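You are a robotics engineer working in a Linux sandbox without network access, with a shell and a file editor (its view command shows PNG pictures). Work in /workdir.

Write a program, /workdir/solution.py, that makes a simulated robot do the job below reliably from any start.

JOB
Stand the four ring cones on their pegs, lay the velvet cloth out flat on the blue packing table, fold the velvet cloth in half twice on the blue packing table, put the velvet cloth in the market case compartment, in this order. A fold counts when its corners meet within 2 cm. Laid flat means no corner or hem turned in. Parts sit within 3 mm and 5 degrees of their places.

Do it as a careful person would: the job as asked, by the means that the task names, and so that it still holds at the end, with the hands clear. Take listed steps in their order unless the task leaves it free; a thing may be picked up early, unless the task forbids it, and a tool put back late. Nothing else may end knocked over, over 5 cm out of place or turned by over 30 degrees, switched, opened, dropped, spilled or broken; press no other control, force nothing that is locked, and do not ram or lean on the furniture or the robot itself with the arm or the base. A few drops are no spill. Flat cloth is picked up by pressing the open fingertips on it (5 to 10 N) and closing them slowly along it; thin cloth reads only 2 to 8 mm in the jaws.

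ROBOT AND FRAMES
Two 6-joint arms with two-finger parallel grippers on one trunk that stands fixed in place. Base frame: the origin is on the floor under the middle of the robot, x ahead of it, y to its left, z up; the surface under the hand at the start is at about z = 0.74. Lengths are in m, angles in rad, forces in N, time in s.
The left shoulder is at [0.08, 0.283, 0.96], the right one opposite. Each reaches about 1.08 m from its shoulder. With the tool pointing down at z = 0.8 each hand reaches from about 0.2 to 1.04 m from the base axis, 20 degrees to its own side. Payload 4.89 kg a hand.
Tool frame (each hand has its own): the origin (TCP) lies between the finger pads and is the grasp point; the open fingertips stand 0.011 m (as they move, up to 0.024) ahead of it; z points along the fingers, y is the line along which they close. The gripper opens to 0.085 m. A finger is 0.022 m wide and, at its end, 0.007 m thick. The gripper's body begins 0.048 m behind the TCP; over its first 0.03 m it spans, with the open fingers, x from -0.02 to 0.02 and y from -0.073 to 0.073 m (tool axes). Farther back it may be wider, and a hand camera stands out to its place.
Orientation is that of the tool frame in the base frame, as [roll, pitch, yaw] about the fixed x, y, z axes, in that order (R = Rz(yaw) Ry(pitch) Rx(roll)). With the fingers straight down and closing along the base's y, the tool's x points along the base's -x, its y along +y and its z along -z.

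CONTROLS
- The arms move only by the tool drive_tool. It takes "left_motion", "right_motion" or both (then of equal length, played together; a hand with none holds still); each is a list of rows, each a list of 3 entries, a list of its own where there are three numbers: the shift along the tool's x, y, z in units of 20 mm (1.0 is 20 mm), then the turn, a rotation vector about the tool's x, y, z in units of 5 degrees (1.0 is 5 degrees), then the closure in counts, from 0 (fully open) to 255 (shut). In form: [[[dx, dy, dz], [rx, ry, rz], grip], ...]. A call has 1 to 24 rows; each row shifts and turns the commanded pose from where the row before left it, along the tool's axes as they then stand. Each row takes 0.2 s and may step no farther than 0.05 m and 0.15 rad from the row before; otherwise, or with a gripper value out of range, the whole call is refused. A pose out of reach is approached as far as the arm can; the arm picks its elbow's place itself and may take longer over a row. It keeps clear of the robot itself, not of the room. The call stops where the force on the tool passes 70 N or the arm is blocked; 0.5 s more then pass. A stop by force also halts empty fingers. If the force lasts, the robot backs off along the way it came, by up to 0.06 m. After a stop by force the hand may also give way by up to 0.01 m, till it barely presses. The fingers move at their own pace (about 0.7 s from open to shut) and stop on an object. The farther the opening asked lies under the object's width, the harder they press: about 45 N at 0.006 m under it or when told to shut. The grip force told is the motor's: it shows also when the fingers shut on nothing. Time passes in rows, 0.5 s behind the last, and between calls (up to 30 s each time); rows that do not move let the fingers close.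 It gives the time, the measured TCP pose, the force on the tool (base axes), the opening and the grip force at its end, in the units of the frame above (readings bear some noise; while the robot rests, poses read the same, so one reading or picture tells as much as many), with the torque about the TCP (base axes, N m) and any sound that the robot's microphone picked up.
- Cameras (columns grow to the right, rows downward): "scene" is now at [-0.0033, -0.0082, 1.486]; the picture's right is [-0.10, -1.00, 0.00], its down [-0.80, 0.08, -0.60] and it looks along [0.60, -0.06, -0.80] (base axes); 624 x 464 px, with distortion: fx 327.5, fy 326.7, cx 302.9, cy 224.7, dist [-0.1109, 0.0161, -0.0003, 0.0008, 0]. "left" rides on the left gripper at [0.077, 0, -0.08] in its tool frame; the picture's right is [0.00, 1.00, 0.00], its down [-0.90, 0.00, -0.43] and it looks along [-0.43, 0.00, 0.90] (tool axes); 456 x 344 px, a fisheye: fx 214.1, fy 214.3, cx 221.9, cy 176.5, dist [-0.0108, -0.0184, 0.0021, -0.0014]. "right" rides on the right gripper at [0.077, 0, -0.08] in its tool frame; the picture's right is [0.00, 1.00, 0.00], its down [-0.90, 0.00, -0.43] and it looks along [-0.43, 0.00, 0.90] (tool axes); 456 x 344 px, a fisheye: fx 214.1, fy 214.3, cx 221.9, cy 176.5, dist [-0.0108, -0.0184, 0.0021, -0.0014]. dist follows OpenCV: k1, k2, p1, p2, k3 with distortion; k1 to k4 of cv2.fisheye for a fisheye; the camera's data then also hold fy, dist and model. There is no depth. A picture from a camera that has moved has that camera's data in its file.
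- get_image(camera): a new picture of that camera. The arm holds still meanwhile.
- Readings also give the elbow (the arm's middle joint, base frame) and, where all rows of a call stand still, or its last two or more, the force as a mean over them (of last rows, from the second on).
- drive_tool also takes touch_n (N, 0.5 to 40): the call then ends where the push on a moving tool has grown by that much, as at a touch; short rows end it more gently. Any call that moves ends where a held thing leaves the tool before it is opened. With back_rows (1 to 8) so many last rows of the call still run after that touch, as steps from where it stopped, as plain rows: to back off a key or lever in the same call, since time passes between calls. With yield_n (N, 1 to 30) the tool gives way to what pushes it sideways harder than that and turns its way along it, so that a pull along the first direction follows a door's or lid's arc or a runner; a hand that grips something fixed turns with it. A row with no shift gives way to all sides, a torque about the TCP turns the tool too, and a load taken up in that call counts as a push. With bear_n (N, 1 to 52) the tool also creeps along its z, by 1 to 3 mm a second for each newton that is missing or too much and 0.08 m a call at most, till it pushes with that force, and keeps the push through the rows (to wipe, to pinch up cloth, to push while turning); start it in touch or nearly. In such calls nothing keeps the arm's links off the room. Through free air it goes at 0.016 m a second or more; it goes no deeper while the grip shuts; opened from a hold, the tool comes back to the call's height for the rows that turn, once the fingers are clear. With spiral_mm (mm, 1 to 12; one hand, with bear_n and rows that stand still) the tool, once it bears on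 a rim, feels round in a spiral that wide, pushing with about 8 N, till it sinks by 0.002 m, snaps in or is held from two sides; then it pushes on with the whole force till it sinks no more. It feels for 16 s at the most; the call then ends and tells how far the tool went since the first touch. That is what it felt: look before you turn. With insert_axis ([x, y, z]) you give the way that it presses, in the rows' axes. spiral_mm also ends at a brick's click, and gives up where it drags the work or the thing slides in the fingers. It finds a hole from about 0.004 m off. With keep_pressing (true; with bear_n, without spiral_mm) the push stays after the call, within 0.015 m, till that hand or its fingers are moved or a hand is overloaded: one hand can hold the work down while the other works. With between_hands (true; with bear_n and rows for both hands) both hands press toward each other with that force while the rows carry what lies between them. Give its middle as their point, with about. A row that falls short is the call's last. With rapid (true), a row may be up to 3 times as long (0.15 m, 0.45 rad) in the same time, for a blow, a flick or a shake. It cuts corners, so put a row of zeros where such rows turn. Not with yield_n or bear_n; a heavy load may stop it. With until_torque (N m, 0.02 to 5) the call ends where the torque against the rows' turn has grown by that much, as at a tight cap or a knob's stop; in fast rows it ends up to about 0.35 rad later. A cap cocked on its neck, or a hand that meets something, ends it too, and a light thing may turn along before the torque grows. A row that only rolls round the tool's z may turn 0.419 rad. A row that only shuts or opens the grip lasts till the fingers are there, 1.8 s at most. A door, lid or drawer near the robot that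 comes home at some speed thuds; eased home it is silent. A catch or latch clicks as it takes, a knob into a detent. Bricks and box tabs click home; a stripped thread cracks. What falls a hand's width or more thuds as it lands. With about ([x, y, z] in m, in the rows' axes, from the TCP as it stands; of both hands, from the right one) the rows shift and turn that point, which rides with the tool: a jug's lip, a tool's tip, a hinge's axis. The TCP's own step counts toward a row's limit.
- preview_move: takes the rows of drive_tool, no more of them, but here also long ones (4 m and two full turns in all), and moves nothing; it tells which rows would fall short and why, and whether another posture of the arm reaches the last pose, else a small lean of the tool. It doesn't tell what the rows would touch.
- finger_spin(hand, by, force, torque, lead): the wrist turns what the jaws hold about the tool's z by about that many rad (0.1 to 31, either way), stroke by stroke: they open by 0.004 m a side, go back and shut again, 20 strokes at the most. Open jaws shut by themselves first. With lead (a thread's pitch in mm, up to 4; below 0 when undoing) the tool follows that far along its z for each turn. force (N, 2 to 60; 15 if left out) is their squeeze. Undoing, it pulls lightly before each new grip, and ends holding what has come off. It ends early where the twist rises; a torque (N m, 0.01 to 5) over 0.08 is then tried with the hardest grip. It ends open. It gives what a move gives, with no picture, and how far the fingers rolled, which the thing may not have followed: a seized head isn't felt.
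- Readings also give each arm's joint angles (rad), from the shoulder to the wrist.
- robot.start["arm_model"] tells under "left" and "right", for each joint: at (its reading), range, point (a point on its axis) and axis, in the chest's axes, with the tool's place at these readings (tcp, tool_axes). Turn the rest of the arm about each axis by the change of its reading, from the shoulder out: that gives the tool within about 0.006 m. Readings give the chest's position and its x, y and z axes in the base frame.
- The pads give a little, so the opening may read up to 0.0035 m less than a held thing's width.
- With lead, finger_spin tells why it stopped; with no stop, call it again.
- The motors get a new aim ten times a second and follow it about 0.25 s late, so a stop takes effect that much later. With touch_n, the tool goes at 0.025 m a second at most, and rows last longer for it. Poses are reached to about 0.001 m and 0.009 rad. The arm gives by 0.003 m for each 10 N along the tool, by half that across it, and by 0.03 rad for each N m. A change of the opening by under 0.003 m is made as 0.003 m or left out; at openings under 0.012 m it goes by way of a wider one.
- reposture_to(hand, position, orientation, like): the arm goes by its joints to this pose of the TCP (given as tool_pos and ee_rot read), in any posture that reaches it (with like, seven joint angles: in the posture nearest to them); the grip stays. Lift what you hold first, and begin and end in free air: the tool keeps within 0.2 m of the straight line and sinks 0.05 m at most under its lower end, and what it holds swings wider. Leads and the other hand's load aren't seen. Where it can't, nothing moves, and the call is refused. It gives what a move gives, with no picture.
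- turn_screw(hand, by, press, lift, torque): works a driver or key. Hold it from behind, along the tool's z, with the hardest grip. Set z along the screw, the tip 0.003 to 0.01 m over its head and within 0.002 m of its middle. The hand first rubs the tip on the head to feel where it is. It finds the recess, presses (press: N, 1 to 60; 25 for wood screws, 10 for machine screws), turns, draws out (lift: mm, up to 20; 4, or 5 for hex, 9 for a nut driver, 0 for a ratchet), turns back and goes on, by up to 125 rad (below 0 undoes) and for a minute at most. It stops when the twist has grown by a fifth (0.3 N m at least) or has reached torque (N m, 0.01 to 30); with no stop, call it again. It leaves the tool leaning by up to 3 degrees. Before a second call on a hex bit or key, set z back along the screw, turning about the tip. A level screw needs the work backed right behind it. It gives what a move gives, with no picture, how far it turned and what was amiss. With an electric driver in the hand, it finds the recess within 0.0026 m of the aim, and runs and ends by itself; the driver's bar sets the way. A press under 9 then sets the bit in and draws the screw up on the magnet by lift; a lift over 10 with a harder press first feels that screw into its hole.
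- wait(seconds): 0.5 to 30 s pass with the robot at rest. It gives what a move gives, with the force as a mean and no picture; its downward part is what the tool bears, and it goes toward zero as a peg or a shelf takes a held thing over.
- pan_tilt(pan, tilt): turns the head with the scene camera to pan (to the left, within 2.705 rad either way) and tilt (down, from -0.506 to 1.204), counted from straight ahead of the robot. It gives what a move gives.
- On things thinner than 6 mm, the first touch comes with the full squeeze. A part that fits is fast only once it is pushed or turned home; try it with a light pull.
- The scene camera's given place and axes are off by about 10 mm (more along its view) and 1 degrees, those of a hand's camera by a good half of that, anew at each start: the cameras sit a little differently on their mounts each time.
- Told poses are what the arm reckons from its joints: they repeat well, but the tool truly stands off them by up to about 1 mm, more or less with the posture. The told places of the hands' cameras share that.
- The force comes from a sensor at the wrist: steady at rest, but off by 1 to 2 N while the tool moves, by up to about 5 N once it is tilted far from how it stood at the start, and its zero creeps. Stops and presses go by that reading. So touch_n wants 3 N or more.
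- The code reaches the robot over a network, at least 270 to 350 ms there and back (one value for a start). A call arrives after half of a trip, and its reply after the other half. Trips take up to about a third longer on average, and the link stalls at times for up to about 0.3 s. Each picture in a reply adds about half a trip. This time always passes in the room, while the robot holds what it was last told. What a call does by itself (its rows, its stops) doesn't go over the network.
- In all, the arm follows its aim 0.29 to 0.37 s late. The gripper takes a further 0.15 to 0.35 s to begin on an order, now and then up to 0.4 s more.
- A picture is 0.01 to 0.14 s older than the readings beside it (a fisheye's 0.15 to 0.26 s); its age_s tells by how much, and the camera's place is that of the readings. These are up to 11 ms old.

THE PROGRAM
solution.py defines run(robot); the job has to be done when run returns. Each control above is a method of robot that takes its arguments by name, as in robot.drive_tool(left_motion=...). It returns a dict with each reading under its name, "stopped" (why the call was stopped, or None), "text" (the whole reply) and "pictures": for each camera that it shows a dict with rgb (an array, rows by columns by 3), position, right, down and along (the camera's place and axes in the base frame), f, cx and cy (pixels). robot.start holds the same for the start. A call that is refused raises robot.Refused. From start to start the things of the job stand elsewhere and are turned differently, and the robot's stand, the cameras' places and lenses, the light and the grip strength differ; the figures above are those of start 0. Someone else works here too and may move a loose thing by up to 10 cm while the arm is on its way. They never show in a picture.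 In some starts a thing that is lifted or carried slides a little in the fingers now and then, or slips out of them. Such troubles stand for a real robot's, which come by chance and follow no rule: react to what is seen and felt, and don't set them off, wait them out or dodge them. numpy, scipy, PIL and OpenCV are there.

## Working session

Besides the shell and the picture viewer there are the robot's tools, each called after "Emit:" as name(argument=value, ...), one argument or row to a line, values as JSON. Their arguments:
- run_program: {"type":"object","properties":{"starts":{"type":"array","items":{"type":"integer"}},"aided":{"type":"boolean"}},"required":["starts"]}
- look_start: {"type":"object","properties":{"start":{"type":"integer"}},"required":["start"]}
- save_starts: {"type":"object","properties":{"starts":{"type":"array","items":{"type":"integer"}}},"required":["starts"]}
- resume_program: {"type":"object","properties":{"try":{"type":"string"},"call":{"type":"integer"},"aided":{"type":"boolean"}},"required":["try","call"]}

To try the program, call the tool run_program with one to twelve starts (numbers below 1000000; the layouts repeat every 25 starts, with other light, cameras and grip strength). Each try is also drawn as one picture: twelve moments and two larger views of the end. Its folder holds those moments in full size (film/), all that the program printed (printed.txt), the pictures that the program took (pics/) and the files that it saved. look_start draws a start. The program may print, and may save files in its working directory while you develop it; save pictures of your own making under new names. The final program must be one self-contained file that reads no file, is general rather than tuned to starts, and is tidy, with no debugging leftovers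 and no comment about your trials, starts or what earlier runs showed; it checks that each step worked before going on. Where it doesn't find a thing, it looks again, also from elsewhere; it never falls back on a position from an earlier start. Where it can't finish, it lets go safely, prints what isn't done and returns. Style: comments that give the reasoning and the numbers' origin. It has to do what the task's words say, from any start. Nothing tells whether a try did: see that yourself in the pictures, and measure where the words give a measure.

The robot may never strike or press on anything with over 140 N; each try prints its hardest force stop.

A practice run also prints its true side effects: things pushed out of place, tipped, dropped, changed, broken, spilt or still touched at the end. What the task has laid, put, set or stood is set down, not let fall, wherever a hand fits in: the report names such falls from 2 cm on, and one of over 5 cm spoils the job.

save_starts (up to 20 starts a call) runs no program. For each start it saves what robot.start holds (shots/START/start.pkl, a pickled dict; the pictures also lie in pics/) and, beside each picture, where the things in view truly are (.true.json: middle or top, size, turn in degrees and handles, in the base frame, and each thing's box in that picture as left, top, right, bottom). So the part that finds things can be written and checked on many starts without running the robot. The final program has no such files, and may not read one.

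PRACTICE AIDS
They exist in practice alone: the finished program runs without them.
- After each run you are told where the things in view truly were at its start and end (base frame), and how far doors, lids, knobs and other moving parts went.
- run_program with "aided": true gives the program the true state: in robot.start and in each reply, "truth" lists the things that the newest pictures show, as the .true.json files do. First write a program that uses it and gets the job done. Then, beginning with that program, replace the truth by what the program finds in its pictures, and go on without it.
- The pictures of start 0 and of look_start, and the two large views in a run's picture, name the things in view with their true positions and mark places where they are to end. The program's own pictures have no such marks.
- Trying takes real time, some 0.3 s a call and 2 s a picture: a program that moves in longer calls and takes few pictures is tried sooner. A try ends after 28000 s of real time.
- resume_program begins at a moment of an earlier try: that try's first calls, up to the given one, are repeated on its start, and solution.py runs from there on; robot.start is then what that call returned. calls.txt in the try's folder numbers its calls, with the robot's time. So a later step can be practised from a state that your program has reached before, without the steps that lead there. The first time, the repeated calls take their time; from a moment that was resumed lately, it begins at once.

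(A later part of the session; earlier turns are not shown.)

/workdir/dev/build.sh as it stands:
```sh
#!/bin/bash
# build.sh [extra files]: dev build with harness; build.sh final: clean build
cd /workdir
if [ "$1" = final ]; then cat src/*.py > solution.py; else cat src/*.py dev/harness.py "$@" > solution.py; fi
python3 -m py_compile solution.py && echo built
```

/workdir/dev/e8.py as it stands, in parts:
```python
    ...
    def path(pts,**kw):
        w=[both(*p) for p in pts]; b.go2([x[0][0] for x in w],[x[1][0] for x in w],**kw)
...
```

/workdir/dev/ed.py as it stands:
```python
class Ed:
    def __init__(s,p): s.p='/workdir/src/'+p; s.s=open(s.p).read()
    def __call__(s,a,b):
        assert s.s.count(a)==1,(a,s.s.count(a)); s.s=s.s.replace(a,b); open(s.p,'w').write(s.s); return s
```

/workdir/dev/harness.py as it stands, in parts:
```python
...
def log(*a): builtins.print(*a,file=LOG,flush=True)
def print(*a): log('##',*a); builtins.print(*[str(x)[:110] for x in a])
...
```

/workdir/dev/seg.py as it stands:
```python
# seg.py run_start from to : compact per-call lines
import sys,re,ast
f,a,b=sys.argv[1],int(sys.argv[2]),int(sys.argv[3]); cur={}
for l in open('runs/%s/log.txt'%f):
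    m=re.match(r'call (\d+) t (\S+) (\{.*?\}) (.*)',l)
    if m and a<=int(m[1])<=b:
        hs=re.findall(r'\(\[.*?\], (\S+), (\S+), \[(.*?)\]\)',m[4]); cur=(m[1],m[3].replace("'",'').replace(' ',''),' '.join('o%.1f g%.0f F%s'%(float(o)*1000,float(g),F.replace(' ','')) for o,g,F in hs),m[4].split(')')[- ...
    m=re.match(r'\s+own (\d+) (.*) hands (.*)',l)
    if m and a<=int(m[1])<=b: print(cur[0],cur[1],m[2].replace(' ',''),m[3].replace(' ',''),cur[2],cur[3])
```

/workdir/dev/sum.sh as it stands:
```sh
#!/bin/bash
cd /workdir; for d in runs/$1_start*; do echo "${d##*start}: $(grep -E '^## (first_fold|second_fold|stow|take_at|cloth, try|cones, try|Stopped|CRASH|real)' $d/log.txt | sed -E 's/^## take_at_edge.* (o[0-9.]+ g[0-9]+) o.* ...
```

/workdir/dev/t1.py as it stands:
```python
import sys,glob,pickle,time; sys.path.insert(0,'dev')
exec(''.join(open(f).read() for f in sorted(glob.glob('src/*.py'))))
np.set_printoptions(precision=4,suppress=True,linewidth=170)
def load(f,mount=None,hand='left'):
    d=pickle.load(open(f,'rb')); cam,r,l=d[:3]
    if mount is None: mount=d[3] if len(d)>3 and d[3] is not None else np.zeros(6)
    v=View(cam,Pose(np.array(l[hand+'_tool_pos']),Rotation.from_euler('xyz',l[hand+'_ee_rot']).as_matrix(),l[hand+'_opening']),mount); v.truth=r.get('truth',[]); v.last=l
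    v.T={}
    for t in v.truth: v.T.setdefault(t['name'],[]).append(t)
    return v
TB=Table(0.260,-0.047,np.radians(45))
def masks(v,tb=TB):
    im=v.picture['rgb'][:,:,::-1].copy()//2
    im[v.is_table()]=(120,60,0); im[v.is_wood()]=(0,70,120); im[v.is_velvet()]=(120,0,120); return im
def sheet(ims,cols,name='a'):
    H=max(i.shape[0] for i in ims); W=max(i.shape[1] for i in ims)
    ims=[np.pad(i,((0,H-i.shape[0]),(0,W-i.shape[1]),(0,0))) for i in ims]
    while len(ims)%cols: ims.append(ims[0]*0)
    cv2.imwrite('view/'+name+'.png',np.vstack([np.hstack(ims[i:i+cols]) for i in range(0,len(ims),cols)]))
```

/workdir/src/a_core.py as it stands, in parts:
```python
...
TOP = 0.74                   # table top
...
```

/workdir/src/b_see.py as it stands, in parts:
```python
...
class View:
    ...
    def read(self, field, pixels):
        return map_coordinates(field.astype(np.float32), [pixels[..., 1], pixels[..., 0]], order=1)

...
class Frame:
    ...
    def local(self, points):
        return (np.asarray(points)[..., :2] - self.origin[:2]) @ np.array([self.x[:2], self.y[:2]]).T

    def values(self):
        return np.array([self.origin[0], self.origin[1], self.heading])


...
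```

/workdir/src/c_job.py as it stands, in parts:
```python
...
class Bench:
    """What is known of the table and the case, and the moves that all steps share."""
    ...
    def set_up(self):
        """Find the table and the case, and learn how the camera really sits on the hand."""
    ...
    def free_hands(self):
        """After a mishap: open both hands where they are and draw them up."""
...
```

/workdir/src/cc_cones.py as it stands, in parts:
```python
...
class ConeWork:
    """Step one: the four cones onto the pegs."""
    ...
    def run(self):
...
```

Emit:
run_program(
  starts=[70,1070,1057,1068,1069,1075,1065,1037,1061,1004,1023,1052],
  aided=true,
)

```text
start 70: the program ran to its end; ended at 667 s after 297 calls; force stops 0; side effects: none; picture: runs/065_start70/film.png
truly, at the start (base frame, m): market case middle [0.608, 0.112, 0.756], turned -135.0 degrees; ring cone middle [0.876, 0.095, 0.786], turned 160.0 degrees; ring cone middle [0.854, 0.035, 0.786], turned 160.0 degrees; ring cone middle [0.832, -0.025, 0.786], turned 160.0 degrees; ring cone middle [0.81, -0.085, 0.786], turned 160.0 degrees; velvet cloth middle [0.949, 0.301, 0.755], its own corners [[0.97, 0.364, 0.741], [0.883, 0.323, 0.741], [0.879, 0.163, 0.741], [1.029, 0.34, 0.741]], 35% lying open; blue packing table top [0.902, 0.23, 0.74], turned 135.0 degrees; market case compartment top [0.58, 0.084, 0.746], turned -135.0 degrees
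truly, at the end (base frame, m): market case middle [0.608, 0.119, 0.756], turned -133.0 degrees; ring cone middle [0.618, 0.245, 0.786], turned -179.0 degrees; ring cone middle [0.656, 0.209, 0.786], turned 132.0 degrees; ring cone middle [0.694, 0.173, 0.786], turned 131.0 degrees; ring cone middle [0.732, 0.138, 0.786], turned 161.0 degrees; velvet cloth middle [0.579, 0.095, 0.752], its own corners [[0.482, 0.103, 0.754], [0.481, 0.108, 0.747], [0.479, 0.105, 0.749], [0.485, 0.105, 0.751]], 26% lying open; blue packing table top [0.902, 0.23, 0.74], turned 135.0 degrees; market case compartment top [0.582, 0.091, 0.746], turned -133.0 degrees; grey cone board middle [0.843, 0.005, 0.743], turned -110.0 degrees
The cones are on their pegs, and the cloth lies folded twice in the compartment.

start 1070: the program ran to its end; ended at 664 s after 284 calls; force stops 0; side effects: none; picture: runs/065_start1070/film.png
truly, at the start (base frame, m): market case middle [0.608, 0.112, 0.756], turned -135.0 degrees; ring cone middle [0.876, 0.095, 0.786], turned 160.0 degrees; ring cone middle [0.854, 0.035, 0.786], turned 160.0 degrees; ring cone middle [0.832, -0.025, 0.786], turned 160.0 degrees; ring cone middle [0.81, -0.085, 0.786], turned 160.0 degrees; velvet cloth middle [0.949, 0.301, 0.755], its own corners [[0.97, 0.364, 0.741], [0.883, 0.323, 0.741], [0.879, 0.163, 0.741], [1.029, 0.34, 0.741]], 35% lying open; blue packing table top [0.902, 0.23, 0.74], turned 135.0 degrees; market case compartment top [0.58, 0.084, 0.746], turned -135.0 degrees; grey cone board middle [0.843, 0.005, 0.743], turned -110.0 degrees
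truly, at the end (base frame, m): market case middle [0.604, 0.117, 0.756], turned -134.0 degrees; ring cone middle [0.616, 0.242, 0.786], turned 170.0 degrees; ring cone middle [0.653, 0.206, 0.786], turned 140.0 degrees; ring cone middle [0.691, 0.17, 0.786], turned 131.0 degrees; ring cone middle [0.728, 0.134, 0.786], turned 160.0 degrees; velvet cloth middle [0.573, 0.093, 0.751], its own corners [[0.478, 0.102, 0.756], [0.474, 0.104, 0.747], [0.472, 0.103, 0.748], [0.478, 0.103, 0.75]], 26% lying open; blue packing table top [0.902, 0.23, 0.74], turned 135.0 degrees; market case compartment top [0.577, 0.089, 0.746], turned -134.0 degrees; grey cone board middle [0.843, 0.005, 0.743], turned -110.0 degrees
The cones are on their pegs, and the cloth lies folded twice in the compartment.

start 1057: the program ran to its end; ended at 624 s after 271 calls; force stops 0; side effects: none; picture: runs/065_start1057/film.png
truly, at the start (base frame, m): market case middle [0.637, 0.131, 0.756], turned -139.0 degrees; ring cone middle [0.871, 0.097, 0.786], turned 143.0 degrees; ring cone middle [0.832, 0.045, 0.786], turned 143.0 degrees; ring cone middle [0.794, -0.006, 0.786], turned 143.0 degrees; ring cone middle [0.755, -0.057, 0.786], turned 143.0 degrees; velvet cloth middle [0.949, 0.301, 0.755], its own corners [[0.97, 0.364, 0.741], [0.883, 0.323, 0.741], [0.879, 0.163, 0.741], [1.029, 0.34, 0.741]], 35% lying open; blue packing table top [0.902, 0.23, 0.74], turned 135.0 degrees; market case compartment top [0.608, 0.106, 0.746], turned -139.0 degrees; grey cone board middle [0.813, 0.02, 0.743], turned -127.0 degrees
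truly, at the end (base frame, m): market case middle [0.631, 0.133, 0.756], turned -137.0 degrees; ring cone middle [0.649, 0.257, 0.786], turned 175.0 degrees; ring cone middle [0.685, 0.22, 0.786], turned 135.0 degrees; ring cone middle [0.72, 0.182, 0.786], turned 134.0 degrees; ring cone middle [0.756, 0.144, 0.786], turned 144.0 degrees; velvet cloth middle [0.601, 0.106, 0.752], its own corners [[0.506, 0.122, 0.757], [0.51, 0.13, 0.747], [0.506, 0.129, 0.748], [0.508, 0.124, 0.75]], 25% lying open; blue packing table top [0.902, 0.23, 0.74], turned 135.0 degrees; market case compartment top [0.603, 0.107, 0.746], turned -137.0 degrees; grey cone board middle [0.813, 0.02, 0.743], turned -127.0 degrees
The cones are on their pegs, and the cloth lies folded twice in the compartment.

start 1068: the program ran to its end; ended at 631 s after 274 calls; force stops 0; side effects: none; picture: runs/065_start1068/film.png
truly, at the start (base frame, m): market case middle [0.634, 0.156, 0.756], turned -136.0 degrees; ring cone middle [0.892, 0.071, 0.786], turned 136.0 degrees; ring cone middle [0.848, 0.024, 0.786], turned 136.0 degrees; ring cone middle [0.804, -0.022, 0.786], turned 136.0 degrees; ring cone middle [0.76, -0.068, 0.786], turned 136.0 degrees; velvet cloth middle [0.949, 0.301, 0.755], its own corners [[0.97, 0.364, 0.741], [0.883, 0.323, 0.741], [0.879, 0.163, 0.741], [1.029, 0.34, 0.741]], 35% lying open; blue packing table top [0.902, 0.23, 0.74], turned 135.0 degrees; market case compartment top [0.606, 0.129, 0.746], turned -136.0 degrees; grey cone board middle [0.826, 0.001, 0.743], turned -134.0 degrees
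truly, at the end (base frame, m): market case middle [0.63, 0.159, 0.756], turned -134.0 degrees; ring cone middle [0.643, 0.283, 0.786], turned 178.0 degrees; ring cone middle [0.68, 0.247, 0.786], turned 137.0 degrees; ring cone middle [0.717, 0.211, 0.786], turned 137.0 degrees; ring cone middle [0.754, 0.174, 0.786], turned 137.0 degrees; velvet cloth middle [0.601, 0.131, 0.753], its own corners [[0.506, 0.141, 0.754], [0.505, 0.148, 0.747], [0.506, 0.146, 0.752], [0.508, 0.144, 0.753]], 25% lying open; blue packing table top [0.902, 0.23, 0.74], turned 135.0 degrees; market case compartment top [0.603, 0.131, 0.746], turned -134.0 degrees; grey cone board middle [0.826, 0.001, 0.743], turned -134.0 degrees
The cones are on their pegs, and the cloth lies folded twice in the compartment.

start 1069: the program ran to its end; ended at 744 s after 297 calls; force stops 0; side effects: none; picture: runs/065_start1069/film.png
truly, at the start (base frame, m): market case middle [0.603, 0.124, 0.756], turned -134.0 degrees; ring cone middle [0.882, 0.034, 0.786], turned 110.0 degrees; ring cone middle [0.822, 0.012, 0.786], turned 110.0 degrees; ring cone middle [0.762, -0.011, 0.786], turned 110.0 degrees; ring cone middle [0.702, -0.033, 0.786], turned 110.0 degrees; velvet cloth middle [0.949, 0.301, 0.755], its own corners [[0.97, 0.364, 0.741], [0.883, 0.323, 0.741], [0.879, 0.163, 0.741], [1.029, 0.34, 0.741]], 35% lying open; blue packing table top [0.902, 0.23, 0.74], turned 135.0 degrees; market case compartment top [0.576, 0.096, 0.746], turned -134.0 degrees; grey cone board middle [0.792, 0.001, 0.743], turned -160.0 degrees
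truly, at the end (base frame, m): market case middle [0.596, 0.123, 0.756], turned -134.0 degrees; ring cone middle [0.608, 0.248, 0.786], turned -120.0 degrees; ring cone middle [0.645, 0.211, 0.786], turned -160.0 degrees; ring cone middle [0.683, 0.175, 0.786], turned -159.0 degrees; ring cone middle [0.72, 0.14, 0.786], turned 111.0 degrees; velvet cloth middle [0.566, 0.098, 0.752], its own corners [[0.471, 0.105, 0.755], [0.468, 0.112, 0.747], [0.466, 0.109, 0.748], [0.472, 0.109, 0.75]], 25% lying open; blue packing table top [0.902, 0.23, 0.74], turned 135.0 degrees; market case compartment top [0.569, 0.095, 0.746], turned -134.0 degrees; grey cone board middle [0.793, 0.002, 0.743], turned -160.0 degrees
The cones are on their pegs, and the cloth lies folded twice in the compartment.

start 1075: the program ran to its end; ended at 711 s after 289 calls; force stops 0; side effects: none; picture: runs/065_start1075/film.png
truly, at the start (base frame, m): market case middle [0.651, 0.161, 0.756], turned -134.0 degrees; ring cone middle [0.792, 0.075, 0.786], turned 134.0 degrees; ring cone middle [0.746, 0.03, 0.786], turned 134.0 degrees; ring cone middle [0.7, -0.015, 0.786], turned 134.0 degrees; ring cone middle [0.655, -0.059, 0.786], turned 134.0 degrees; velvet cloth middle [0.949, 0.301, 0.755], its own corners [[0.97, 0.364, 0.741], [0.883, 0.323, 0.741], [0.879, 0.163, 0.741], [1.029, 0.34, 0.741]], 35% lying open; blue packing table top [0.902, 0.23, 0.74], turned 135.0 degrees; market case compartment top [0.624, 0.133, 0.746], turned -134.0 degrees; grey cone board middle [0.723, 0.008, 0.743], turned -136.0 degrees
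truly, at the end (base frame, m): market case middle [0.654, 0.16, 0.756], turned -134.0 degrees; ring cone middle [0.667, 0.285, 0.786], turned -85.0 degrees; ring cone middle [0.704, 0.249, 0.786], turned -135.0 degrees; ring cone middle [0.742, 0.213, 0.786], turned -135.0 degrees; ring cone middle [0.779, 0.177, 0.786], turned 135.0 degrees; velvet cloth middle [0.624, 0.133, 0.752], its own corners [[0.528, 0.142, 0.756], [0.53, 0.153, 0.747], [0.527, 0.15, 0.749], [0.53, 0.145, 0.749]], 25% lying open; blue packing table top [0.902, 0.23, 0.74], turned 135.0 degrees; market case compartment top [0.627, 0.132, 0.746], turned -134.0 degrees; grey cone board middle [0.724, 0.005, 0.743], turned -135.0 degrees
The cones are on their pegs, and the cloth lies folded twice in the compartment.

start 1065: the program ran to its end; ended at 696 s after 287 calls; force stops 0; side effects: none; picture: runs/065_start1065/film.png
truly, at the start (base frame, m): market case middle [0.617, 0.128, 0.756], turned -138.0 degrees; ring cone middle [0.822, 0.076, 0.786], turned 161.0 degrees; ring cone middle [0.801, 0.016, 0.786], turned 161.0 degrees; ring cone middle [0.78, -0.045, 0.786], turned 161.0 degrees; ring cone middle [0.759, -0.105, 0.786], turned 161.0 degrees; velvet cloth middle [0.949, 0.301, 0.755], its own corners [[0.97, 0.364, 0.741], [0.883, 0.323, 0.741], [0.879, 0.163, 0.741], [1.029, 0.34, 0.741]], 35% lying open; blue packing table top [0.902, 0.23, 0.74], turned 135.0 degrees; market case compartment top [0.588, 0.102, 0.746], turned -138.0 degrees; grey cone board middle [0.791, -0.015, 0.743], turned -109.0 degrees
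truly, at the end (base frame, m): market case middle [0.607, 0.126, 0.756], turned -135.0 degrees; ring cone middle [0.622, 0.251, 0.786], turned 174.0 degrees; ring cone middle [0.658, 0.214, 0.786], turned 133.0 degrees; ring cone middle [0.695, 0.177, 0.786], turned 133.0 degrees; ring cone middle [0.732, 0.141, 0.786], turned 163.0 degrees; velvet cloth middle [0.576, 0.101, 0.752], its own corners [[0.482, 0.111, 0.756], [0.478, 0.118, 0.747], [0.476, 0.116, 0.748], [0.483, 0.114, 0.75]], 25% lying open; blue packing table top [0.902, 0.23, 0.74], turned 135.0 degrees; market case compartment top [0.58, 0.099, 0.746], turned -135.0 degrees; grey cone board middle [0.791, -0.014, 0.743], turned -109.0 degrees
The cones are on their pegs, and the cloth lies folded twice in the compartment.

start 1037: the program ran to its end; ended at 621 s after 273 calls; force stops 0; side effects: none; picture: runs/065_start1037/film.png
truly, at the start (base frame, m): market case middle [0.628, 0.128, 0.756], turned -134.0 degrees; ring cone middle [0.841, 0.082, 0.786], turned 159.0 degrees; ring cone middle [0.818, 0.023, 0.786], turned 159.0 degrees; ring cone middle [0.796, -0.037, 0.786], turned 159.0 degrees; ring cone middle [0.773, -0.097, 0.786], turned 159.0 degrees; velvet cloth middle [0.949, 0.301, 0.755], its own corners [[0.97, 0.364, 0.741], [0.883, 0.323, 0.741], [0.879, 0.163, 0.741], [1.029, 0.34, 0.741]], 35% lying open; blue packing table top [0.902, 0.23, 0.74], turned 135.0 degrees; market case compartment top [0.602, 0.1, 0.746], turned -134.0 degrees; grey cone board middle [0.807, -0.007, 0.743], turned -111.0 degrees
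truly, at the end (base frame, m): market case middle [0.629, 0.133, 0.756], turned -132.0 degrees; ring cone middle [0.638, 0.258, 0.786], turned -170.0 degrees; ring cone middle [0.676, 0.223, 0.786], turned 130.0 degrees; ring cone middle [0.714, 0.188, 0.786], turned 130.0 degrees; ring cone middle [0.753, 0.153, 0.786], turned 169.0 degrees; velvet cloth middle [0.599, 0.104, 0.752], its own corners [[0.504, 0.114, 0.757], [0.504, 0.121, 0.747], [0.504, 0.119, 0.748], [0.504, 0.116, 0.749]], 25% lying open; blue packing table top [0.902, 0.23, 0.74], turned 135.0 degrees; market case compartment top [0.603, 0.104, 0.746], turned -132.0 degrees; grey cone board middle [0.807, -0.007, 0.743], turned -111.0 degrees
The cones are on their pegs, and the cloth lies folded twice in the compartment.

start 1061: the program ran to its end; ended at 729 s after 320 calls; force stops 0; side effects: none; picture: runs/065_start1061/film.png
truly, at the start (base frame, m): market case middle [0.651, 0.178, 0.756], turned -135.0 degrees; ring cone middle [0.86, 0.099, 0.786], turned 150.0 degrees; ring cone middle [0.828, 0.043, 0.786], turned 150.0 degrees; ring cone middle [0.796, -0.012, 0.786], turned 150.0 degrees; ring cone middle [0.763, -0.067, 0.786], turned 150.0 degrees; velvet cloth middle [0.949, 0.301, 0.755], its own corners [[0.97, 0.364, 0.741], [0.883, 0.323, 0.741], [0.879, 0.163, 0.741], [1.029, 0.34, 0.741]], 35% lying open; blue packing table top [0.902, 0.23, 0.74], turned 135.0 degrees; market case compartment top [0.624, 0.151, 0.746], turned -135.0 degrees; grey cone board middle [0.812, 0.016, 0.743], turned -120.0 degrees
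truly, at the end (base frame, m): market case middle [0.649, 0.187, 0.756], turned -133.0 degrees; ring cone middle [0.659, 0.312, 0.786], turned 169.0 degrees; ring cone middle [0.697, 0.277, 0.786], turned 131.0 degrees; ring cone middle [0.735, 0.241, 0.786], turned 131.0 degrees; ring cone middle [0.773, 0.205, 0.786], turned -100.0 degrees; velvet cloth middle [0.622, 0.161, 0.751], its own corners [[0.524, 0.168, 0.753], [0.522, 0.171, 0.747], [0.52, 0.169, 0.748], [0.527, 0.169, 0.752]], 26% lying open; blue packing table top [0.902, 0.23, 0.74], turned 135.0 degrees; market case compartment top [0.622, 0.158, 0.746], turned -133.0 degrees; grey cone board middle [0.812, 0.016, 0.743], turned -120.0 degrees
cones, trying again: something slipped from the fingers
The cones are on their pegs, and the cloth lies folded twice in the compartment.

start 1004: the program ran to its end; ended at 648 s after 276 calls; force stops 0; side effects: none; picture: runs/065_start1004/film.png
truly, at the start (base frame, m): market case middle [0.619, 0.106, 0.756], turned -137.0 degrees; ring cone middle [0.921, 0.118, 0.786], turned 144.0 degrees; ring cone middle [0.884, 0.066, 0.786], turned 144.0 degrees; ring cone middle [0.846, 0.014, 0.786], turned 144.0 degrees; ring cone middle [0.809, -0.038, 0.786], turned 144.0 degrees; velvet cloth middle [0.949, 0.301, 0.755], its own corners [[0.97, 0.364, 0.741], [0.883, 0.323, 0.741], [0.879, 0.163, 0.741], [1.029, 0.34, 0.741]], 35% lying open; blue packing table top [0.902, 0.23, 0.74], turned 135.0 degrees; market case compartment top [0.59, 0.079, 0.746], turned -137.0 degrees; grey cone board middle [0.865, 0.04, 0.743], turned -126.0 degrees
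truly, at the end (base frame, m): market case middle [0.62, 0.109, 0.756], turned -136.0 degrees; ring cone middle [0.637, 0.233, 0.786], turned -94.0 degrees; ring cone middle [0.673, 0.195, 0.786], turned 136.0 degrees; ring cone middle [0.709, 0.158, 0.786], turned 136.0 degrees; ring cone middle [0.744, 0.12, 0.786], turned 145.0 degrees; velvet cloth middle [0.592, 0.084, 0.751], its own corners [[0.498, 0.098, 0.756], [0.492, 0.098, 0.747], [0.489, 0.095, 0.748], [0.501, 0.099, 0.751]], 26% lying open; blue packing table top [0.902, 0.23, 0.74], turned 135.0 degrees; market case compartment top [0.592, 0.082, 0.746], turned -136.0 degrees; grey cone board middle [0.865, 0.04, 0.743], turned -126.0 degrees
The cones are on their pegs, and the cloth lies folded twice in the compartment.

start 1023: the program ran to its end; ended at 1100 s after 506 calls; force stops 0; side effects: velvet cloth is still touched; picture: runs/065_start1023/film.png
truly, at the start (base frame, m): market case middle [0.654, 0.142, 0.756], turned -136.0 degrees; ring cone middle [0.857, 0.074, 0.786], turned 127.0 degrees; ring cone middle [0.806, 0.036, 0.786], turned 127.0 degrees; ring cone middle [0.754, -0.003, 0.786], turned 127.0 degrees; ring cone middle [0.703, -0.041, 0.786], turned 127.0 degrees; velvet cloth middle [0.949, 0.301, 0.755], its own corners [[0.97, 0.364, 0.741], [0.883, 0.323, 0.741], [0.879, 0.163, 0.741], [1.029, 0.34, 0.741]], 35% lying open; blue packing table top [0.902, 0.23, 0.74], turned 135.0 degrees; market case compartment top [0.626, 0.115, 0.746], turned -136.0 degrees; grey cone board middle [0.78, 0.017, 0.743], turned -143.0 degrees
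truly, at the end (base frame, m): market case middle [0.915, 0.408, 0.756], turned -135.0 degrees; ring cone middle [0.929, 0.533, 0.786], turned 178.0 degrees; ring cone middle [0.966, 0.496, 0.786], turned -147.0 degrees; ring cone middle [1.002, 0.459, 0.786], turned -28.0 degrees; ring cone middle [1.039, 0.422, 0.786], turned 127.0 degrees; velvet cloth middle [0.66, 0.296, 0.744], its own corners [[0.567, 0.299, 0.761], [0.563, 0.301, 0.739], [0.559, 0.298, 0.74], [0.572, 0.3, 0.755]], 25% lying open; blue packing table top [0.902, 0.23, 0.74], turned 135.0 degrees; market case compartment top [0.887, 0.381, 0.746], turned -135.0 degrees; grey cone board middle [0.813, 0.043, 0.743], turned -144.0 degrees
cones, trying again: something slipped from the fingers
cones, trying again: something slipped from the fingers
cones, trying again: row 4 steps farther than a row can; nothing moved
cones, trying again: row 4 steps farther than a row can; nothing moved
cones, trying again: row 4 steps farther than a row can; nothing moved
cones, trying again: row 4 steps farther than a row can; nothing moved
cones, trying again: row 4 steps farther than a row can; nothing moved
cones, trying again: row 4 steps farther than a row can; nothing moved
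cones, trying again: row 4 steps farther than a row can; nothing moved
CRASH SystemError('dev time cap')

start 1052: the program ran to its end; ended at 688 s after 288 calls; force stops 0; side effects: none; picture: runs/065_start1052/film.png
truly, at the start (base frame, m): market case middle [0.619, 0.114, 0.756], turned -133.0 degrees; ring cone middle [0.862, 0.078, 0.786], turned 135.0 degrees; ring cone middle [0.816, 0.033, 0.786], turned 135.0 degrees; ring cone middle [0.771, -0.012, 0.786], turned 135.0 degrees; ring cone middle [0.725, -0.057, 0.786], turned 135.0 degrees; velvet cloth middle [0.949, 0.301, 0.755], its own corners [[0.97, 0.364, 0.741], [0.883, 0.323, 0.741], [0.879, 0.163, 0.741], [1.029, 0.34, 0.741]], 35% lying open; blue packing table top [0.902, 0.23, 0.74], turned 135.0 degrees; market case compartment top [0.593, 0.085, 0.746], turned -133.0 degrees; grey cone board middle [0.794, 0.011, 0.743], turned -135.0 degrees
truly, at the end (base frame, m): market case middle [0.617, 0.12, 0.756], turned -131.0 degrees; ring cone middle [0.623, 0.245, 0.786], turned -174.0 degrees; ring cone middle [0.662, 0.211, 0.786], turned -134.0 degrees; ring cone middle [0.701, 0.176, 0.786], turned -134.0 degrees; ring cone middle [0.74, 0.143, 0.786], turned 146.0 degrees; velvet cloth middle [0.588, 0.093, 0.751], its own corners [[0.492, 0.097, 0.757], [0.488, 0.1, 0.747], [0.485, 0.097, 0.75], [0.494, 0.098, 0.752]], 26% lying open; blue packing table top [0.902, 0.23, 0.74], turned 135.0 degrees; market case compartment top [0.591, 0.09, 0.746], turned -131.0 degrees; grey cone board middle [0.795, 0.011, 0.743], turned -135.0 degrees
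The cones are on their pegs, and the cloth lies folded twice in the compartment.
```

```bash
cd /workdir; dev/sum.sh 065; grep -n "^##" runs/065_start1023/log.txt | grep -v "## case" | cut -c1-150 | sed -n 1,60p
```

```text
1004: fir@201 [6, 12]|o2.4 g30|sec@226 15 l13|o4.1 g30|sto@256 13 l13|real 1319 t 647.6|
1023: ! something slipped from the fingers|! something slipped from the fingers|! row 4 steps farther than a row can; nothing mo|! row 4 steps farther than a row can; nothing mo|! row 4 steps farther than a row can; nothing mo|! row 4 steps farther than a row can; nothing mo|! row 4 steps farther than a row can; nothing mo|! row 4 steps farther than a row can; nothing mo|! row 4 steps farther than a row can; nothing mo|fir@450 [6, 15]|o2.4 g30|sec@476 24 l14|CRASH Traceback (most recent call last):|real 1849 t 1100.2|
1037: fir@200 [3, 10]|o2.4 g38|sec@225 18 l8|o4 g38|sto@253 12 l6|real 1295 t 620.3|
1052: fir@206 [7, 11]|o2.9 g28|sec@231 12 l8|o4 g28|sto@259 11 l8|real 1358 t 687.7|
1057: fir@198 [5, 11]|o2.7 g28|sec@223 16 l8|o4.2 g28|sto@251 13 l9|real 1296 t 623.5|
1061: ! something slipped from the fingers|fir@245 [4, 10]|o2.4 g40|sec@270 11 l7|o4.1 g41|sto@300 8 l7|real 1470 t 728.7|
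1065: fir@203 [7, 10]|o2.5 g40|sec@228 13 l7|o4 g40|sto@258 12 l8|real 1404 t 696.2|
1068: fir@197 [6, 14]|o2.4 g25|sec@222 16 l6|o5.3 g3|sto@254 10 l7|real 1333 t 631.2|
1069: fir@212 [6, 11]|o2.5 g42|sec@238 11 l6|o4 g42|sto@268 11 l7|real 1462 t 743.3|
1070: fir@200 [4, 9]|o2.3 g33|sec@226 10 l6|o4 g32|sto@264 10 l6|real 1399 t 663.6|
1075: fir@205 [5, 10]|o2.4 g26|sec@230 16 l9|o4.1 g26|sto@260 14 l11|real 1431 t 710.6|
70: fir@214 [7, 9]|o2.5 g29|sec@239 12 l5|o4 g29|sto@277 9 l6|real 1404 t 666.6|
23:## survey 0 [([-0.4, 1.0, 0.0], 0, 0), ([-0.5, 0.7, 0.0], 0, 0), ([-1.8, 0.8, 0.0], 0, 0), ([-2.6, 0.9, 0.0], 0, 0)] pic 8
34:## take 0.03 w 0.046 o 0.03 lean 0 z 0.042 call 24
49:## seat True [ 0.1 -0.7 -0.5] call 32
62:## survey 1 [([-0.3, 1.3, 0.0], 0, 0), ([0.2, 0.5, 0.0], 0, 0), ([-1.4, 0.9, 0.0], 0, 0)] pic 13
75:## take 0.03 w 0.046 o 0.03 lean 0 z 0.042 call 47
80:## cones, trying again: something slipped from the fingers
97:## survey 1 [([-0.6, 1.2, 0.0], 0, 0), ([-1.3, 1.0, 0.0], 0, 0), ([-0.4, 0.8, 0.0], 0, 0)] pic 17
108:## take 0.03 w 0.046 o 0.03 lean 0 z 0.042 call 65
121:## seat True [ 0.6 -0.5  0.1] call 72
134:## survey 2 [([-0.7, 1.0, 0.0], 0, 0), ([-0.4, 0.9, 0.0], 0, 0)] pic 22
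147:## take 0.03 w 0.046 o 0.03 lean 0 z 0.042 call 87
152:## cones, trying again: something slipped from the fingers
169:## survey 2 [([-2.3, 0.5, 0.0], 90, 90), ([-0.3, 0.4, 0.0], 0, 0)] pic 26
176:## close ([-1.4, -0.2, 0.0], 90, 90) pic 29
189:## take 0.03 w 0.046 o 0.0296 lean 36 z 0.034 call 111
190:## cones, trying again: row 4 steps farther than a row can; nothing moved
205:## survey 2 [([-1.5, 0.7, 0.0], 90, 90), ([-0.3, 0.5, 0.0], 0, 0)] pic 32
212:## close ([-0.2, 0.4, 0.0], 90, 90) pic 35
225:## take 0.03 w 0.046 o 0.0296 lean 36 z 0.034 call 132
226:## cones, trying again: row 4 steps farther than a row can; nothing moved
241:## survey 2 [([-2.0, 0.2, 0.0], 90, 90), ([-0.5, 0.4, 0.0], 0, 0)] pic 38
248:## close ([-1.5, 0.1, 0.0], 90, 90) pic 41
261:## take 0.03 w 0.046 o 0.0296 lean 36 z 0.034 call 153
262:## cones, trying again: row 4 steps farther than a row can; nothing moved
277:## survey 2 [([-1.5, 0.7, 0.0], 90, 91), ([-0.8, 0.6, 0.0], 0, 0)] pic 44
284:## close ([-0.8, 0.7, 0.0], 90, 91) pic 47
297:## take 0.03 w 0.046 o 0.0296 lean 36 z 0.034 call 174
298:## cones, trying again: row 4 steps farther than a row can; nothing moved
313:## survey 2 [([-1.4, 0.8, 0.0], 90, 91), ([-0.8, 0.1, 0.0], 0, 0)] pic 50
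320:## close ([-0.8, 0.6, 0.0], 90, 91) pic 53
333:## take 0.03 w 0.046 o 0.0296 lean 36 z 0.034 call 195
334:## cones, trying again: row 4 steps farther than a row can; nothing moved
349:## survey 2 [([-1.4, 0.1, 0.0], 90, 91), ([-0.3, 0.4, 0.0], 0, 0)] pic 56
356:## close ([-0.7, 0.0, 0.0], 90, 91) pic 59
369:## take 0.03 w 0.046 o 0.0296 lean 36 z 0.034 call 216
370:## cones, trying again: row 4 steps farther than a row can; nothing moved
385:## survey 2 [([-3.2, 1.0, 0.0], 90, 91), ([-0.9, 0.4, 0.0], 0, 0)] pic 62
392:## close ([-1.2, 0.4, 0.0], 90, 91) pic 65
405:## take 0.03 w 0.046 o 0.0296 lean 36 z 0.034 call 237
406:## cones, trying again: row 4 steps farther than a row can; nothing moved
421:## survey 2 [([-2.0, 0.8, 0.0], 90, 91), ([-0.6, 0.4, 0.0], 0, 0)] pic 68
428:## close ([-1.0, 0.6, 0.0], 90, 91) pic 71
441:## take 0.03 w 0.046 o 0.0296 lean 36 z 0.034 call 258
450:## stood up; call 262
459:## survey 2 [([-0.5, 0.8, 0.0], 0, 0), ([-0.7, 0.2, 0.0], 0, 0)] pic 74
470:## take 0.03 w 0.046 o 0.0296 lean 0 z 0.042 call 274
481:## seat True [ 0.1 -0.2  0.3] call 280
494:## survey 3 [([-0.4, 0.7, 0.0], 0, 0)] pic 79
505:## take 0.03 w 0.046 o 0.03 lean 0 z 0.042 call 294
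518:## seat True [ 0.3  0.2 -0.3] call 301
527:## survey 4 [] pic 82
528:## CONES DONE call 305 t 607.0
533:## find call 309 own [[793, -213, 1], [703, -181, 1], [587, -291, 1], [818, -272, 1]] open 0.35 top 0.788 quad [[811, -254], [796, -117], [548, -3
552:## find call 319 own [[793, -213, 1], [703, -181, 1], [587, -291, 1], [818, -272, 1]] open 0.35 top 0.788 quad [[814, -278], [796, -118], [561, -2
555:## find call 321 own [[793, -213, 1], [703, -181, 1], [587, -291, 1], [818, -272, 1]] open 0.35 top 0.788 quad [[813, -258], [802, -116], [552, -2
556:## corners [([591, -289], 88, np.float64(0.09)), ([816, -269], 108, np.float64(0.37)), ([753, -152], 117, np.float64(0.7)), ([710, -179], 136, np.
557:## pinch pose left (array([ 0.797 , -0.2778]), array([ -2.859 , -13.4505, -12.    ]))
558:## pinch pose right (array([ 0.6093, -0.2851]), array([ 23.8443, -21.4695,  48.    ]))
562:## spread 0.187 False call 324
574:## pinch call 329 own [[793, -213, 1], [701, -187, 1], [588, -293, 9], [796, -277, 1]] open 0.28 top 0.788 o2.4 g30 o2.4 g30
```

```bash
cd /workdir; python3 - <<'E'
import sys; sys.path.insert(0,'dev')
from ed import Ed
e=Ed('a_core.py')
e('''            count = max(max(np.linalg.norm(b.p - a.p) / step, np.linalg.norm(tb - ta) / self.MAX_TURN)
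                        for a, b, ta, tb in legs.values())
''','''            # A change of tilt and one of yaw together turn the hand by their sum at most.
            count = max(max(np.linalg.norm(b.p - a.p) / step,
                            (np.linalg.norm((tb - ta)[:2]) + abs(tb[2] - ta[2])) / self.MAX_TURN)
                        for a, b, ta, tb in legs.values())
''')
e('''MAX_ROWS, MAX_TURN = 24, 0.14
''','''MAX_ROWS, MAX_TURN = 24, 0.145
''')
E
grep "^##" runs/065_start1023/log.txt | grep -v "## case\|corners\|pinch pose" | sed -n '/CONES DONE/,$p' | cut -c1-175 | grep -v "^## find" | sed -n 2,40p; for s in 1037 1075 1057 1068; do grep "^## second_fold\|^## first_fold\|^## smooth" runs/065_start$s/log.txt | cut -c1-140; done
```

```text
## spread 0.187 False call 324
## pinch call 329 own [[793, -213, 1], [701, -187, 1], [588, -293, 9], [796, -277, 1]] open 0.28 top 0.788 o2.4 g30 o2.4 g30
## spread 0.218 True call 332
## drape call 341 own [[270, -164, 1], [-23, -153, -3], [-22, 20, -124], [240, 34, -103]] open 0.62 top 0.748 
## board (array([ 0.4126, -0.3228]), np.float64(36.96878701620271)) [(array([ 0.4136, -0.3238]), 37.0)] pic 93
## draw_on call 370 own [[309, -318, 1], [17, -318, 1], [8, -21, 1], [286, -32, 22]] open 0.98 top 0.762 
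## smooth call 380 own [[312, -314, 1], [18, -315, 1], [8, -21, 1], [297, -27, 3]] open 0.98 top 0.753 
## smooth call 387 own [[309, -309, 1], [17, -314, 1], [6, -20, 1], [295, -24, 3]] open 1.0 top 0.753 
## smooth call 398 own [[311, -309, 1], [18, -310, 1], [8, -16, 1], [297, -22, 8]] open 0.99 top 0.754 
## smooth call 409 own [[315, -305, 1], [20, -306, 1], [12, -13, 1], [300, -19, 6]] open 0.99 top 0.755 
## smooth call 420 own [[318, -302, 1], [24, -303, 1], [15, -9, 1], [303, -16, 6]] open 1.0 top 0.755 
## smooth call 429 own [[322, -299, 1], [28, -299, 1], [19, -6, 1], [308, -11, 9]] open 0.99 top 0.755 
## spread 0.235 False call 435
## reach [157. 158. 147. 154.]
## reach [138. 142. 134. 135.]
## pinch call 444 own [[324, -280, 1], [28, -282, 1], [20, -21, 1], [309, -28, 9]] open 0.88 top 0.76 o2.0 g30 o2.0 g30
## first_fold call 450 own [[324, -53, 1], [27, -47, 1], [22, -47, 1], [311, -56, 9]] open 0.5 top 0.756 GAPS [6.0, 15.0]
## drag call 462 own [[451, 30, -5], [439, -263, 1], [438, -268, 1], [452, 18, 9]] open 0.52 top 0.755 
## bring_to_edge call 464 own [[451, 30, -5], [439, -263, 1], [438, -268, 1], [452, 18, 9]] open 0.52 top 0.755 
## middle [  20.  -130.7]
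## take_at_edge call 471 own [[452, 30, -3], [439, -263, 1], [438, -268, 1], [452, 18, 8]] open 0.52 top 0.754 o2.4 g30 o85.2 g0
## second_fold call 476 own [[445, -263, 24], [439, -263, 1], [438, -268, 2], [450, -259, 11]] open 0.26 top 0.764 GAP3d 24 level 14
## drag call 485 own [[462, 26, 22], [461, 28, -7], [456, 30, -4], [466, 23, 10]] open 0.25 top 0.762 
## bring_to_edge call 488 own [[462, 26, 22], [461, 28, -7], [456, 30, -4], [466, 23, 10]] open 0.25 top 0.762 
## middle [ 31.3 -50. ]
## CRASH Traceback (most recent call last):
## real 1849 t 1100.2
## smooth call 169 own [[313, -314, 1], [18, -313, 1], [12, -19, 1], [304, -19, 2]] open 0.99 top 0.747 
## smooth call 176 own [[310, -309, 1], [16, -311, 1], [11, -19, 1], [300, -16, 4]] open 1.0 top 0.747 
## first_fold call 200 own [[308, -48, 1], [11, -49, 1], [9, -52, 2], [301, -48, 8]] open 0.53 top 0.75 GAPS [3.0, 10.0]
## second_fold call 225 own [[443, -271, 17], [439, -264, 1], [441, -266, 2], [441, -268, 3]] open 0.26 top 0.761 GAP3d 18 level 8
## smooth call 173 own [[313, -313, 1], [19, -315, 1], [10, -20, 4], [299, -18, 1]] open 0.98 top 0.748 
## smooth call 180 own [[310, -309, 1], [17, -313, 1], [8, -18, 2], [298, -17, 4]] open 0.98 top 0.747 
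## first_fold call 205 own [[310, -50, 1], [13, -47, 1], [9, -47, 4], [302, -50, 8]] open 0.52 top 0.75 GAPS [5.0, 10.0]
## second_fold call 230 own [[442, -273, 14], [438, -265, 1], [438, -269, 4], [440, -268, 5]] open 0.25 top 0.761 GAP3d 16 level 9
## smooth call 168 own [[315, -315, 1], [19, -311, 1], [16, -18, 1], [305, -20, 6]] open 0.99 top 0.748 
## smooth call 175 own [[311, -308, 1], [16, -310, 1], [14, -16, 1], [301, -16, 7]] open 1.0 top 0.749 
## first_fold call 198 own [[310, -50, 1], [15, -52, 1], [10, -50, 2], [303, -50, 9]] open 0.53 top 0.751 GAPS [5.0, 11.0]
## second_fold call 223 own [[441, -270, 15], [441, -262, 1], [439, -267, 2], [441, -265, 4]] open 0.27 top 0.761 GAP3d 16 level 8
## smooth call 167 own [[315, -314, 1], [20, -314, 1], [13, -21, 9], [301, -19, 9]] open 0.99 top 0.749 
## smooth call 174 own [[311, -310, 1], [19, -313, 1], [12, -21, 4], [300, -18, 10]] open 0.99 top 0.75 
## first_fold call 197 own [[312, -50, 1], [15, -48, 1], [13, -49, 7], [302, -51, 12]] open 0.53 top 0.752 GAPS [6.0, 14.0]
## second_fold call 222 own [[439, -270, 16], [438, -264, 1], [438, -266, 9], [438, -265, 10]] open 0.26 top 0.762 GAP3d 16 level 6
```

```bash
cd /workdir; python3 - <<'E'
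import glob,re,ast,numpy as np
for d in sorted(glob.glob('runs/060_*')+glob.glob('runs/065_*')):
    L=open(d+'/log.txt').read().split('\n'); out=[]; on=False
    for l in L:
        m=re.match(r'## (second_fold|drag|take_at_edge|stow|tidy) call (\d+) own (\[\[.*?\]\])',l)
        if not m: continue
        if m[1]=='second_fold': on=True; out=[]
        if on:
            o=np.array(ast.literal_eval(m[3]),float); out.append('%s %.0f'%(m[1][:3],np.linalg.norm(o[:,None]-o[None],axis=2).max())+(' z%s'%o[:,2].astype(int).tolist() if m[1]=='second_fold' else ''))
    print(d[5:],' | '.join(out))
E
python3 dev/seg.py 065_start1037 219 226 2>&1 | cut -c1-200
```

```text
060_start51 sec 20 z[19, 1, 2, 4] | dra 19 | tak 11 | sto 13 | tid 13 | tid 13
060_start55 sec 12 z[13, 1, 3, 5] | dra 18 | tak 9 | sto 11 | tid 11 | tid 11
060_start57 sec 13 z[14, 1, 2, 5] | dra 16 | tak 9 | sto 9 | tid 9 | tid 9
060_start58 sec 11 z[11, 1, 2, 4] | dra 17 | tak 9 | sto 8 | tid 9 | tid 9
060_start61 sec 16 z[15, 1, 1, 6] | dra 21 | tak 10 | sto 14 | tid 14 | tid 14
060_start62 sec 13 z[13, 1, 2, 4] | dra 16 | tak 10 | sto 10 | tid 10 | tid 10
060_start64 sec 15 z[16, 1, 2, 4] | dra 16 | tak 9 | sto 12 | tid 11 | tid 11
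060_start65 sec 13 z[13, 1, 2, 4] | dra 16 | tak 10 | sto 7 | tid 7 | tid 7
060_start68 sec 13 z[14, 1, 6, 7] | dra 15 | tak 10 | sto 12 | tid 12 | tid 12
060_start70 
060_start71 sec 12 z[13, 1, 3, 6] | dra 17 | tak 10 | sto 11 | tid 10 | tid 10
060_start72 sec 17 z[15, 1, 1, 3] | dra 20 | tak 14 | sto 11 | tid 11 | tid 11
065_start1004 sec 15 z[15, 1, 2, 6] | dra 16 | tak 12 | sto 14 | tid 12 | tid 12
065_start1023 sec 24 z[24, 1, 2, 11] | dra 29
065_start1037 sec 18 z[17, 1, 2, 3] | dra 22 | tak 9 | sto 12 | tid 12 | tid 12
065_start1052 sec 12 z[12, 1, 4, 6] | dra 19 | tak 8 | sto 11 | tid 11 | tid 11
065_start1057 sec 16 z[15, 1, 2, 4] | dra 18 | tak 10 | sto 13 | tid 14 | tid 14
065_start1061 sec 11 z[11, 1, 2, 5] | dra 14 | tak 11 | sto 8 | tid 8 | tid 8
065_start1065 sec 13 z[13, 1, 2, 4] | dra 18 | tak 8 | sto 12 | tid 12 | tid 12
065_start1068 sec 16 z[16, 1, 9, 10] | dra 18 | tak 9 | sto 10 | tid 10 | tid 10
065_start1069 sec 12 z[13, 2, 3, 5] | dra 13 | tak 9 | sto 10 | tid 11 | tid 11
065_start1070 sec 10 z[11, 1, 2, 4] | dra 17 | dra 16 | tak 6 | sto 10 | tid 10 | tid 10
065_start1075 sec 16 z[14, 1, 4, 5] | dra 21 | tak 11 | sto 15 | tid 15 | tid 15
065_start70 sec 12 z[12, 1, 4, 6] | dra 18 | dra 17 | tak 10 | sto 9 | tid 9 | tid 9
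219 {} [[444,29,-3],[438,-263,1],[441,-266,2],[444,21,8]] [[501,37,4],[-145,-168,310]] o4.5 g0 F1.1,0.1,0.8 
220 {} [[444,29,-2],[438,-263,1],[441,-266,2],[444,21,8]] [[501,37,4],[-145,-168,310]] o2.4 g38 F1.3,-0.5,2.6 
221 {} [[451,-97,149],[438,-263,1],[441,-266,2],[442,-115,139]] [[498,-122,159],[-145,-168,310]] o2.4 g38 F0.3,0.6,-0.4 
222 {} [[444,-265,33],[439,-264,1],[442,-267,2],[449,-268,5]] [[498,-263,42],[-145,-168,310]] o2.4 g38 F0.2,-0.1,-0.8 
223 {} [[443,-271,19],[439,-264,1],[442,-267,2],[446,-268,3]] [[498,-263,43],[-145,-168,310]] o23.7 g0 F0.2,-0.5,-0.8 
224 {} [[443,-271,17],[439,-264,1],[441,-266,2],[441,-268,3]] [[497,-285,37],[-145,-168,310]] o23.7 g0 F0.2,0.4,-0.2 
225 {} [[443,-271,17],[439,-264,1],[441,-266,2],[441,-268,3]] [[497,-282,104],[-145,-168,310]] o23.7 g0 F0.8,-0.1,-0.8 
226 {} [[443,-271,17],[439,-264,1],[441,-266,2],[441,-268,3]] [[500,-72,226],[-145,-168,310]] o85.1 g0 F1.2,0.7,0.3 
```

```bash
cd /workdir; grep "^## find" runs/065_start1023/log.txt | sed -E 's/.*call ([0-9]+).*top ([0-9.]+).*miss ([0-9.]+) area ([0-9.]+) pic ([0-9]+).*/\1 top \2 miss \3 pic \5/' | tr '\n' ';'; cat dev/o.py
```

```text
309 top 0.788 miss 0.194 pic 83;319 top 0.788 miss 0.192 pic 86;321 top 0.788 miss 0.187 pic 87;343 top 0.748 miss 0.134 pic 90;361 top 0.748 miss 0.134 pic 94;373 top 0.762 miss 0.017 pic 96;390 top 0.753 miss 0.014 pic 97;400 top 0.754 miss 0.012 pic 98;402 top 0.754 miss 0.016 pic 99;411 top 0.755 miss 0.012 pic 100;413 top 0.755 miss 0.016 pic 101;422 top 0.755 miss 0.014 pic 102;431 top 0.755 miss 0.013 pic 103;453 top 0.756 miss 0.149 pic 109;464 top 0.755 miss 0.147 pic 111;478 top 0.764 miss 0.209 pic 113;488 top 0.762 miss 0.226 pic 115;# o.py cols scale run/pNN ... ; env XS, YS
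import sys,os; sys.path.insert(0,'dev')
from t1 import *
def ortho(v,xs,ys,z=TOP,res=0.001,outline=False):
    ch=Chart(TB,xs,ys,res,z); px=v.pixels(ch.points).astype(np.float32); im=cv2.remap(v.picture['rgb'],px[...,0],px[...,1],cv2.INTER_CUBIC)[:,:,::-1].copy()
    im=(255*(im/255.)**0.7).astype(np.uint8)
    f=lambda p:tuple(((TB.local(p)-[xs[0],ys[0]])/res).round().astype(int).tolist())
    if outline:
        cl=find_cloth(v,TB,z)[0]
        if cl:
            for p in cl.points[::4]: cv2.circle(im,f(p),0,(0,255,255),-1)
    for t in v.T.get('velvet cloth',[]):
        for i,p in enumerate(t['own_corners']): cv2.circle(im,f(np.array(p)),2,[(0,0,255),(0,255,0),(255,255,0),(0,255,255)][i],-1)
    return im[::-1].copy()
if __name__=='__main__':
    xs=eval(os.environ.get('XS','(-0.03,0.35)')); ys=eval(os.environ.get('YS','(-0.35,0.03)')); ims=[]
    for f in sys.argv[3:]:
        im=ortho(load('runs/'+f+'.pkl'),xs,ys,TOP+0.003,float(sys.argv[2])/1000,'OUT' in os.environ); cv2.putText(im,f.replace('start',''),(3,12),0,0.4,(0,255,255),1); ims.append(im)
    sheet(ims,int(sys.argv[1]))
```

```bash
cd /workdir; XS="(0.2,0.36)" YS="(-0.12,0.03)" python3 dev/o.py 4 0.6 065_start1023/p96 065_start1023/p97 065_start1023/p98 065_start1023/p99 065_start1023/p100 065_start1023/p101 065_start1023/p102 065_start1023/p103
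```

```text
(no output)
```

View /workdir/view/a.png

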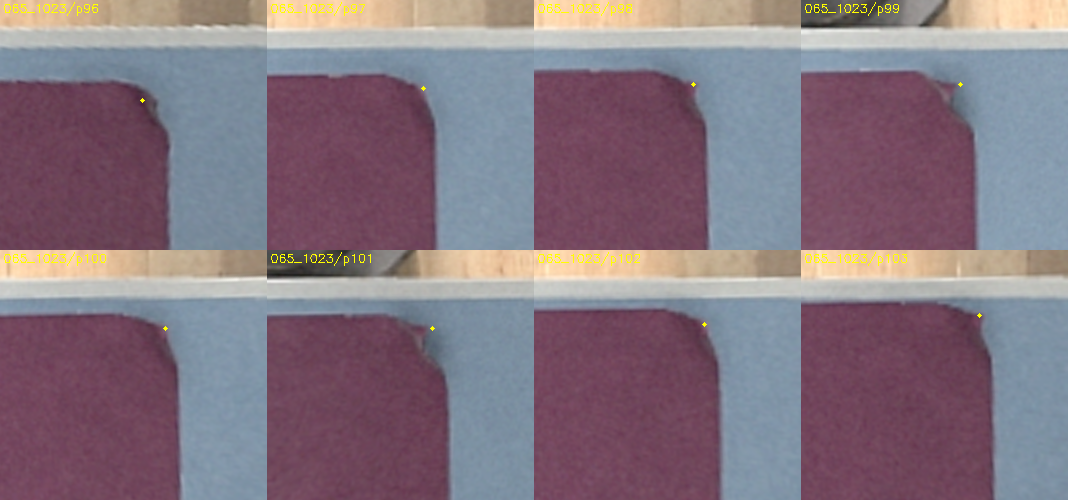

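```bash
cd /workdir; cat > dev/x18.py <<'E'

import random
SEED=1
def dev_run(robot):
    rnd=random.Random(int(robot.start['left_tool_pos'][0]*1e4)+SEED)
    state={'n':None,'left':4}
    old_take=ConeWork.take
    def take(s,g):
        old_take(s,g)
        if state['left']>0 and robot.last['t']<560 and rnd.random()<0.6: state['n']=rnd.choice([2,2,2,3,3,4])
    ConeWork.take=take
    old=robot.drive_tool
    def drive(**kw):
        if state['n']:
            state['n']-=1
            if 'touch_n' in kw or 'bear_n' in kw: state['n']=None
            if state['n']==0:
                rows=kw['left_motion']; k=rnd.randint(1,len(rows)); rows=rows[:k]
                for r in rows[-3:]: r[2]=255*(1-0.036/0.085)
                r=dict(old(left_motion=rows)); state['left']-=1
                log('## DROP',BENCH[0].case.local(np.array(r['left_tool_pos'])),round(r['left_tool_pos'][2]-TOP,3),'call',robot.calls)
                r['stopped']='a thing left the tool'; return r
        return old(**kw)
    robot.drive_tool=drive
    globals()['print']=lambda *a:log('##',*a)
    b=Bench(robot); b.set_up()
    try: ConeWork(b).run(); builtins.print('done')
    except Unfinished as e: builtins.print('UNFINISHED',e)
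    b.free_hands()
E
dev/build.sh dev/x18.py
```

```text
built
```

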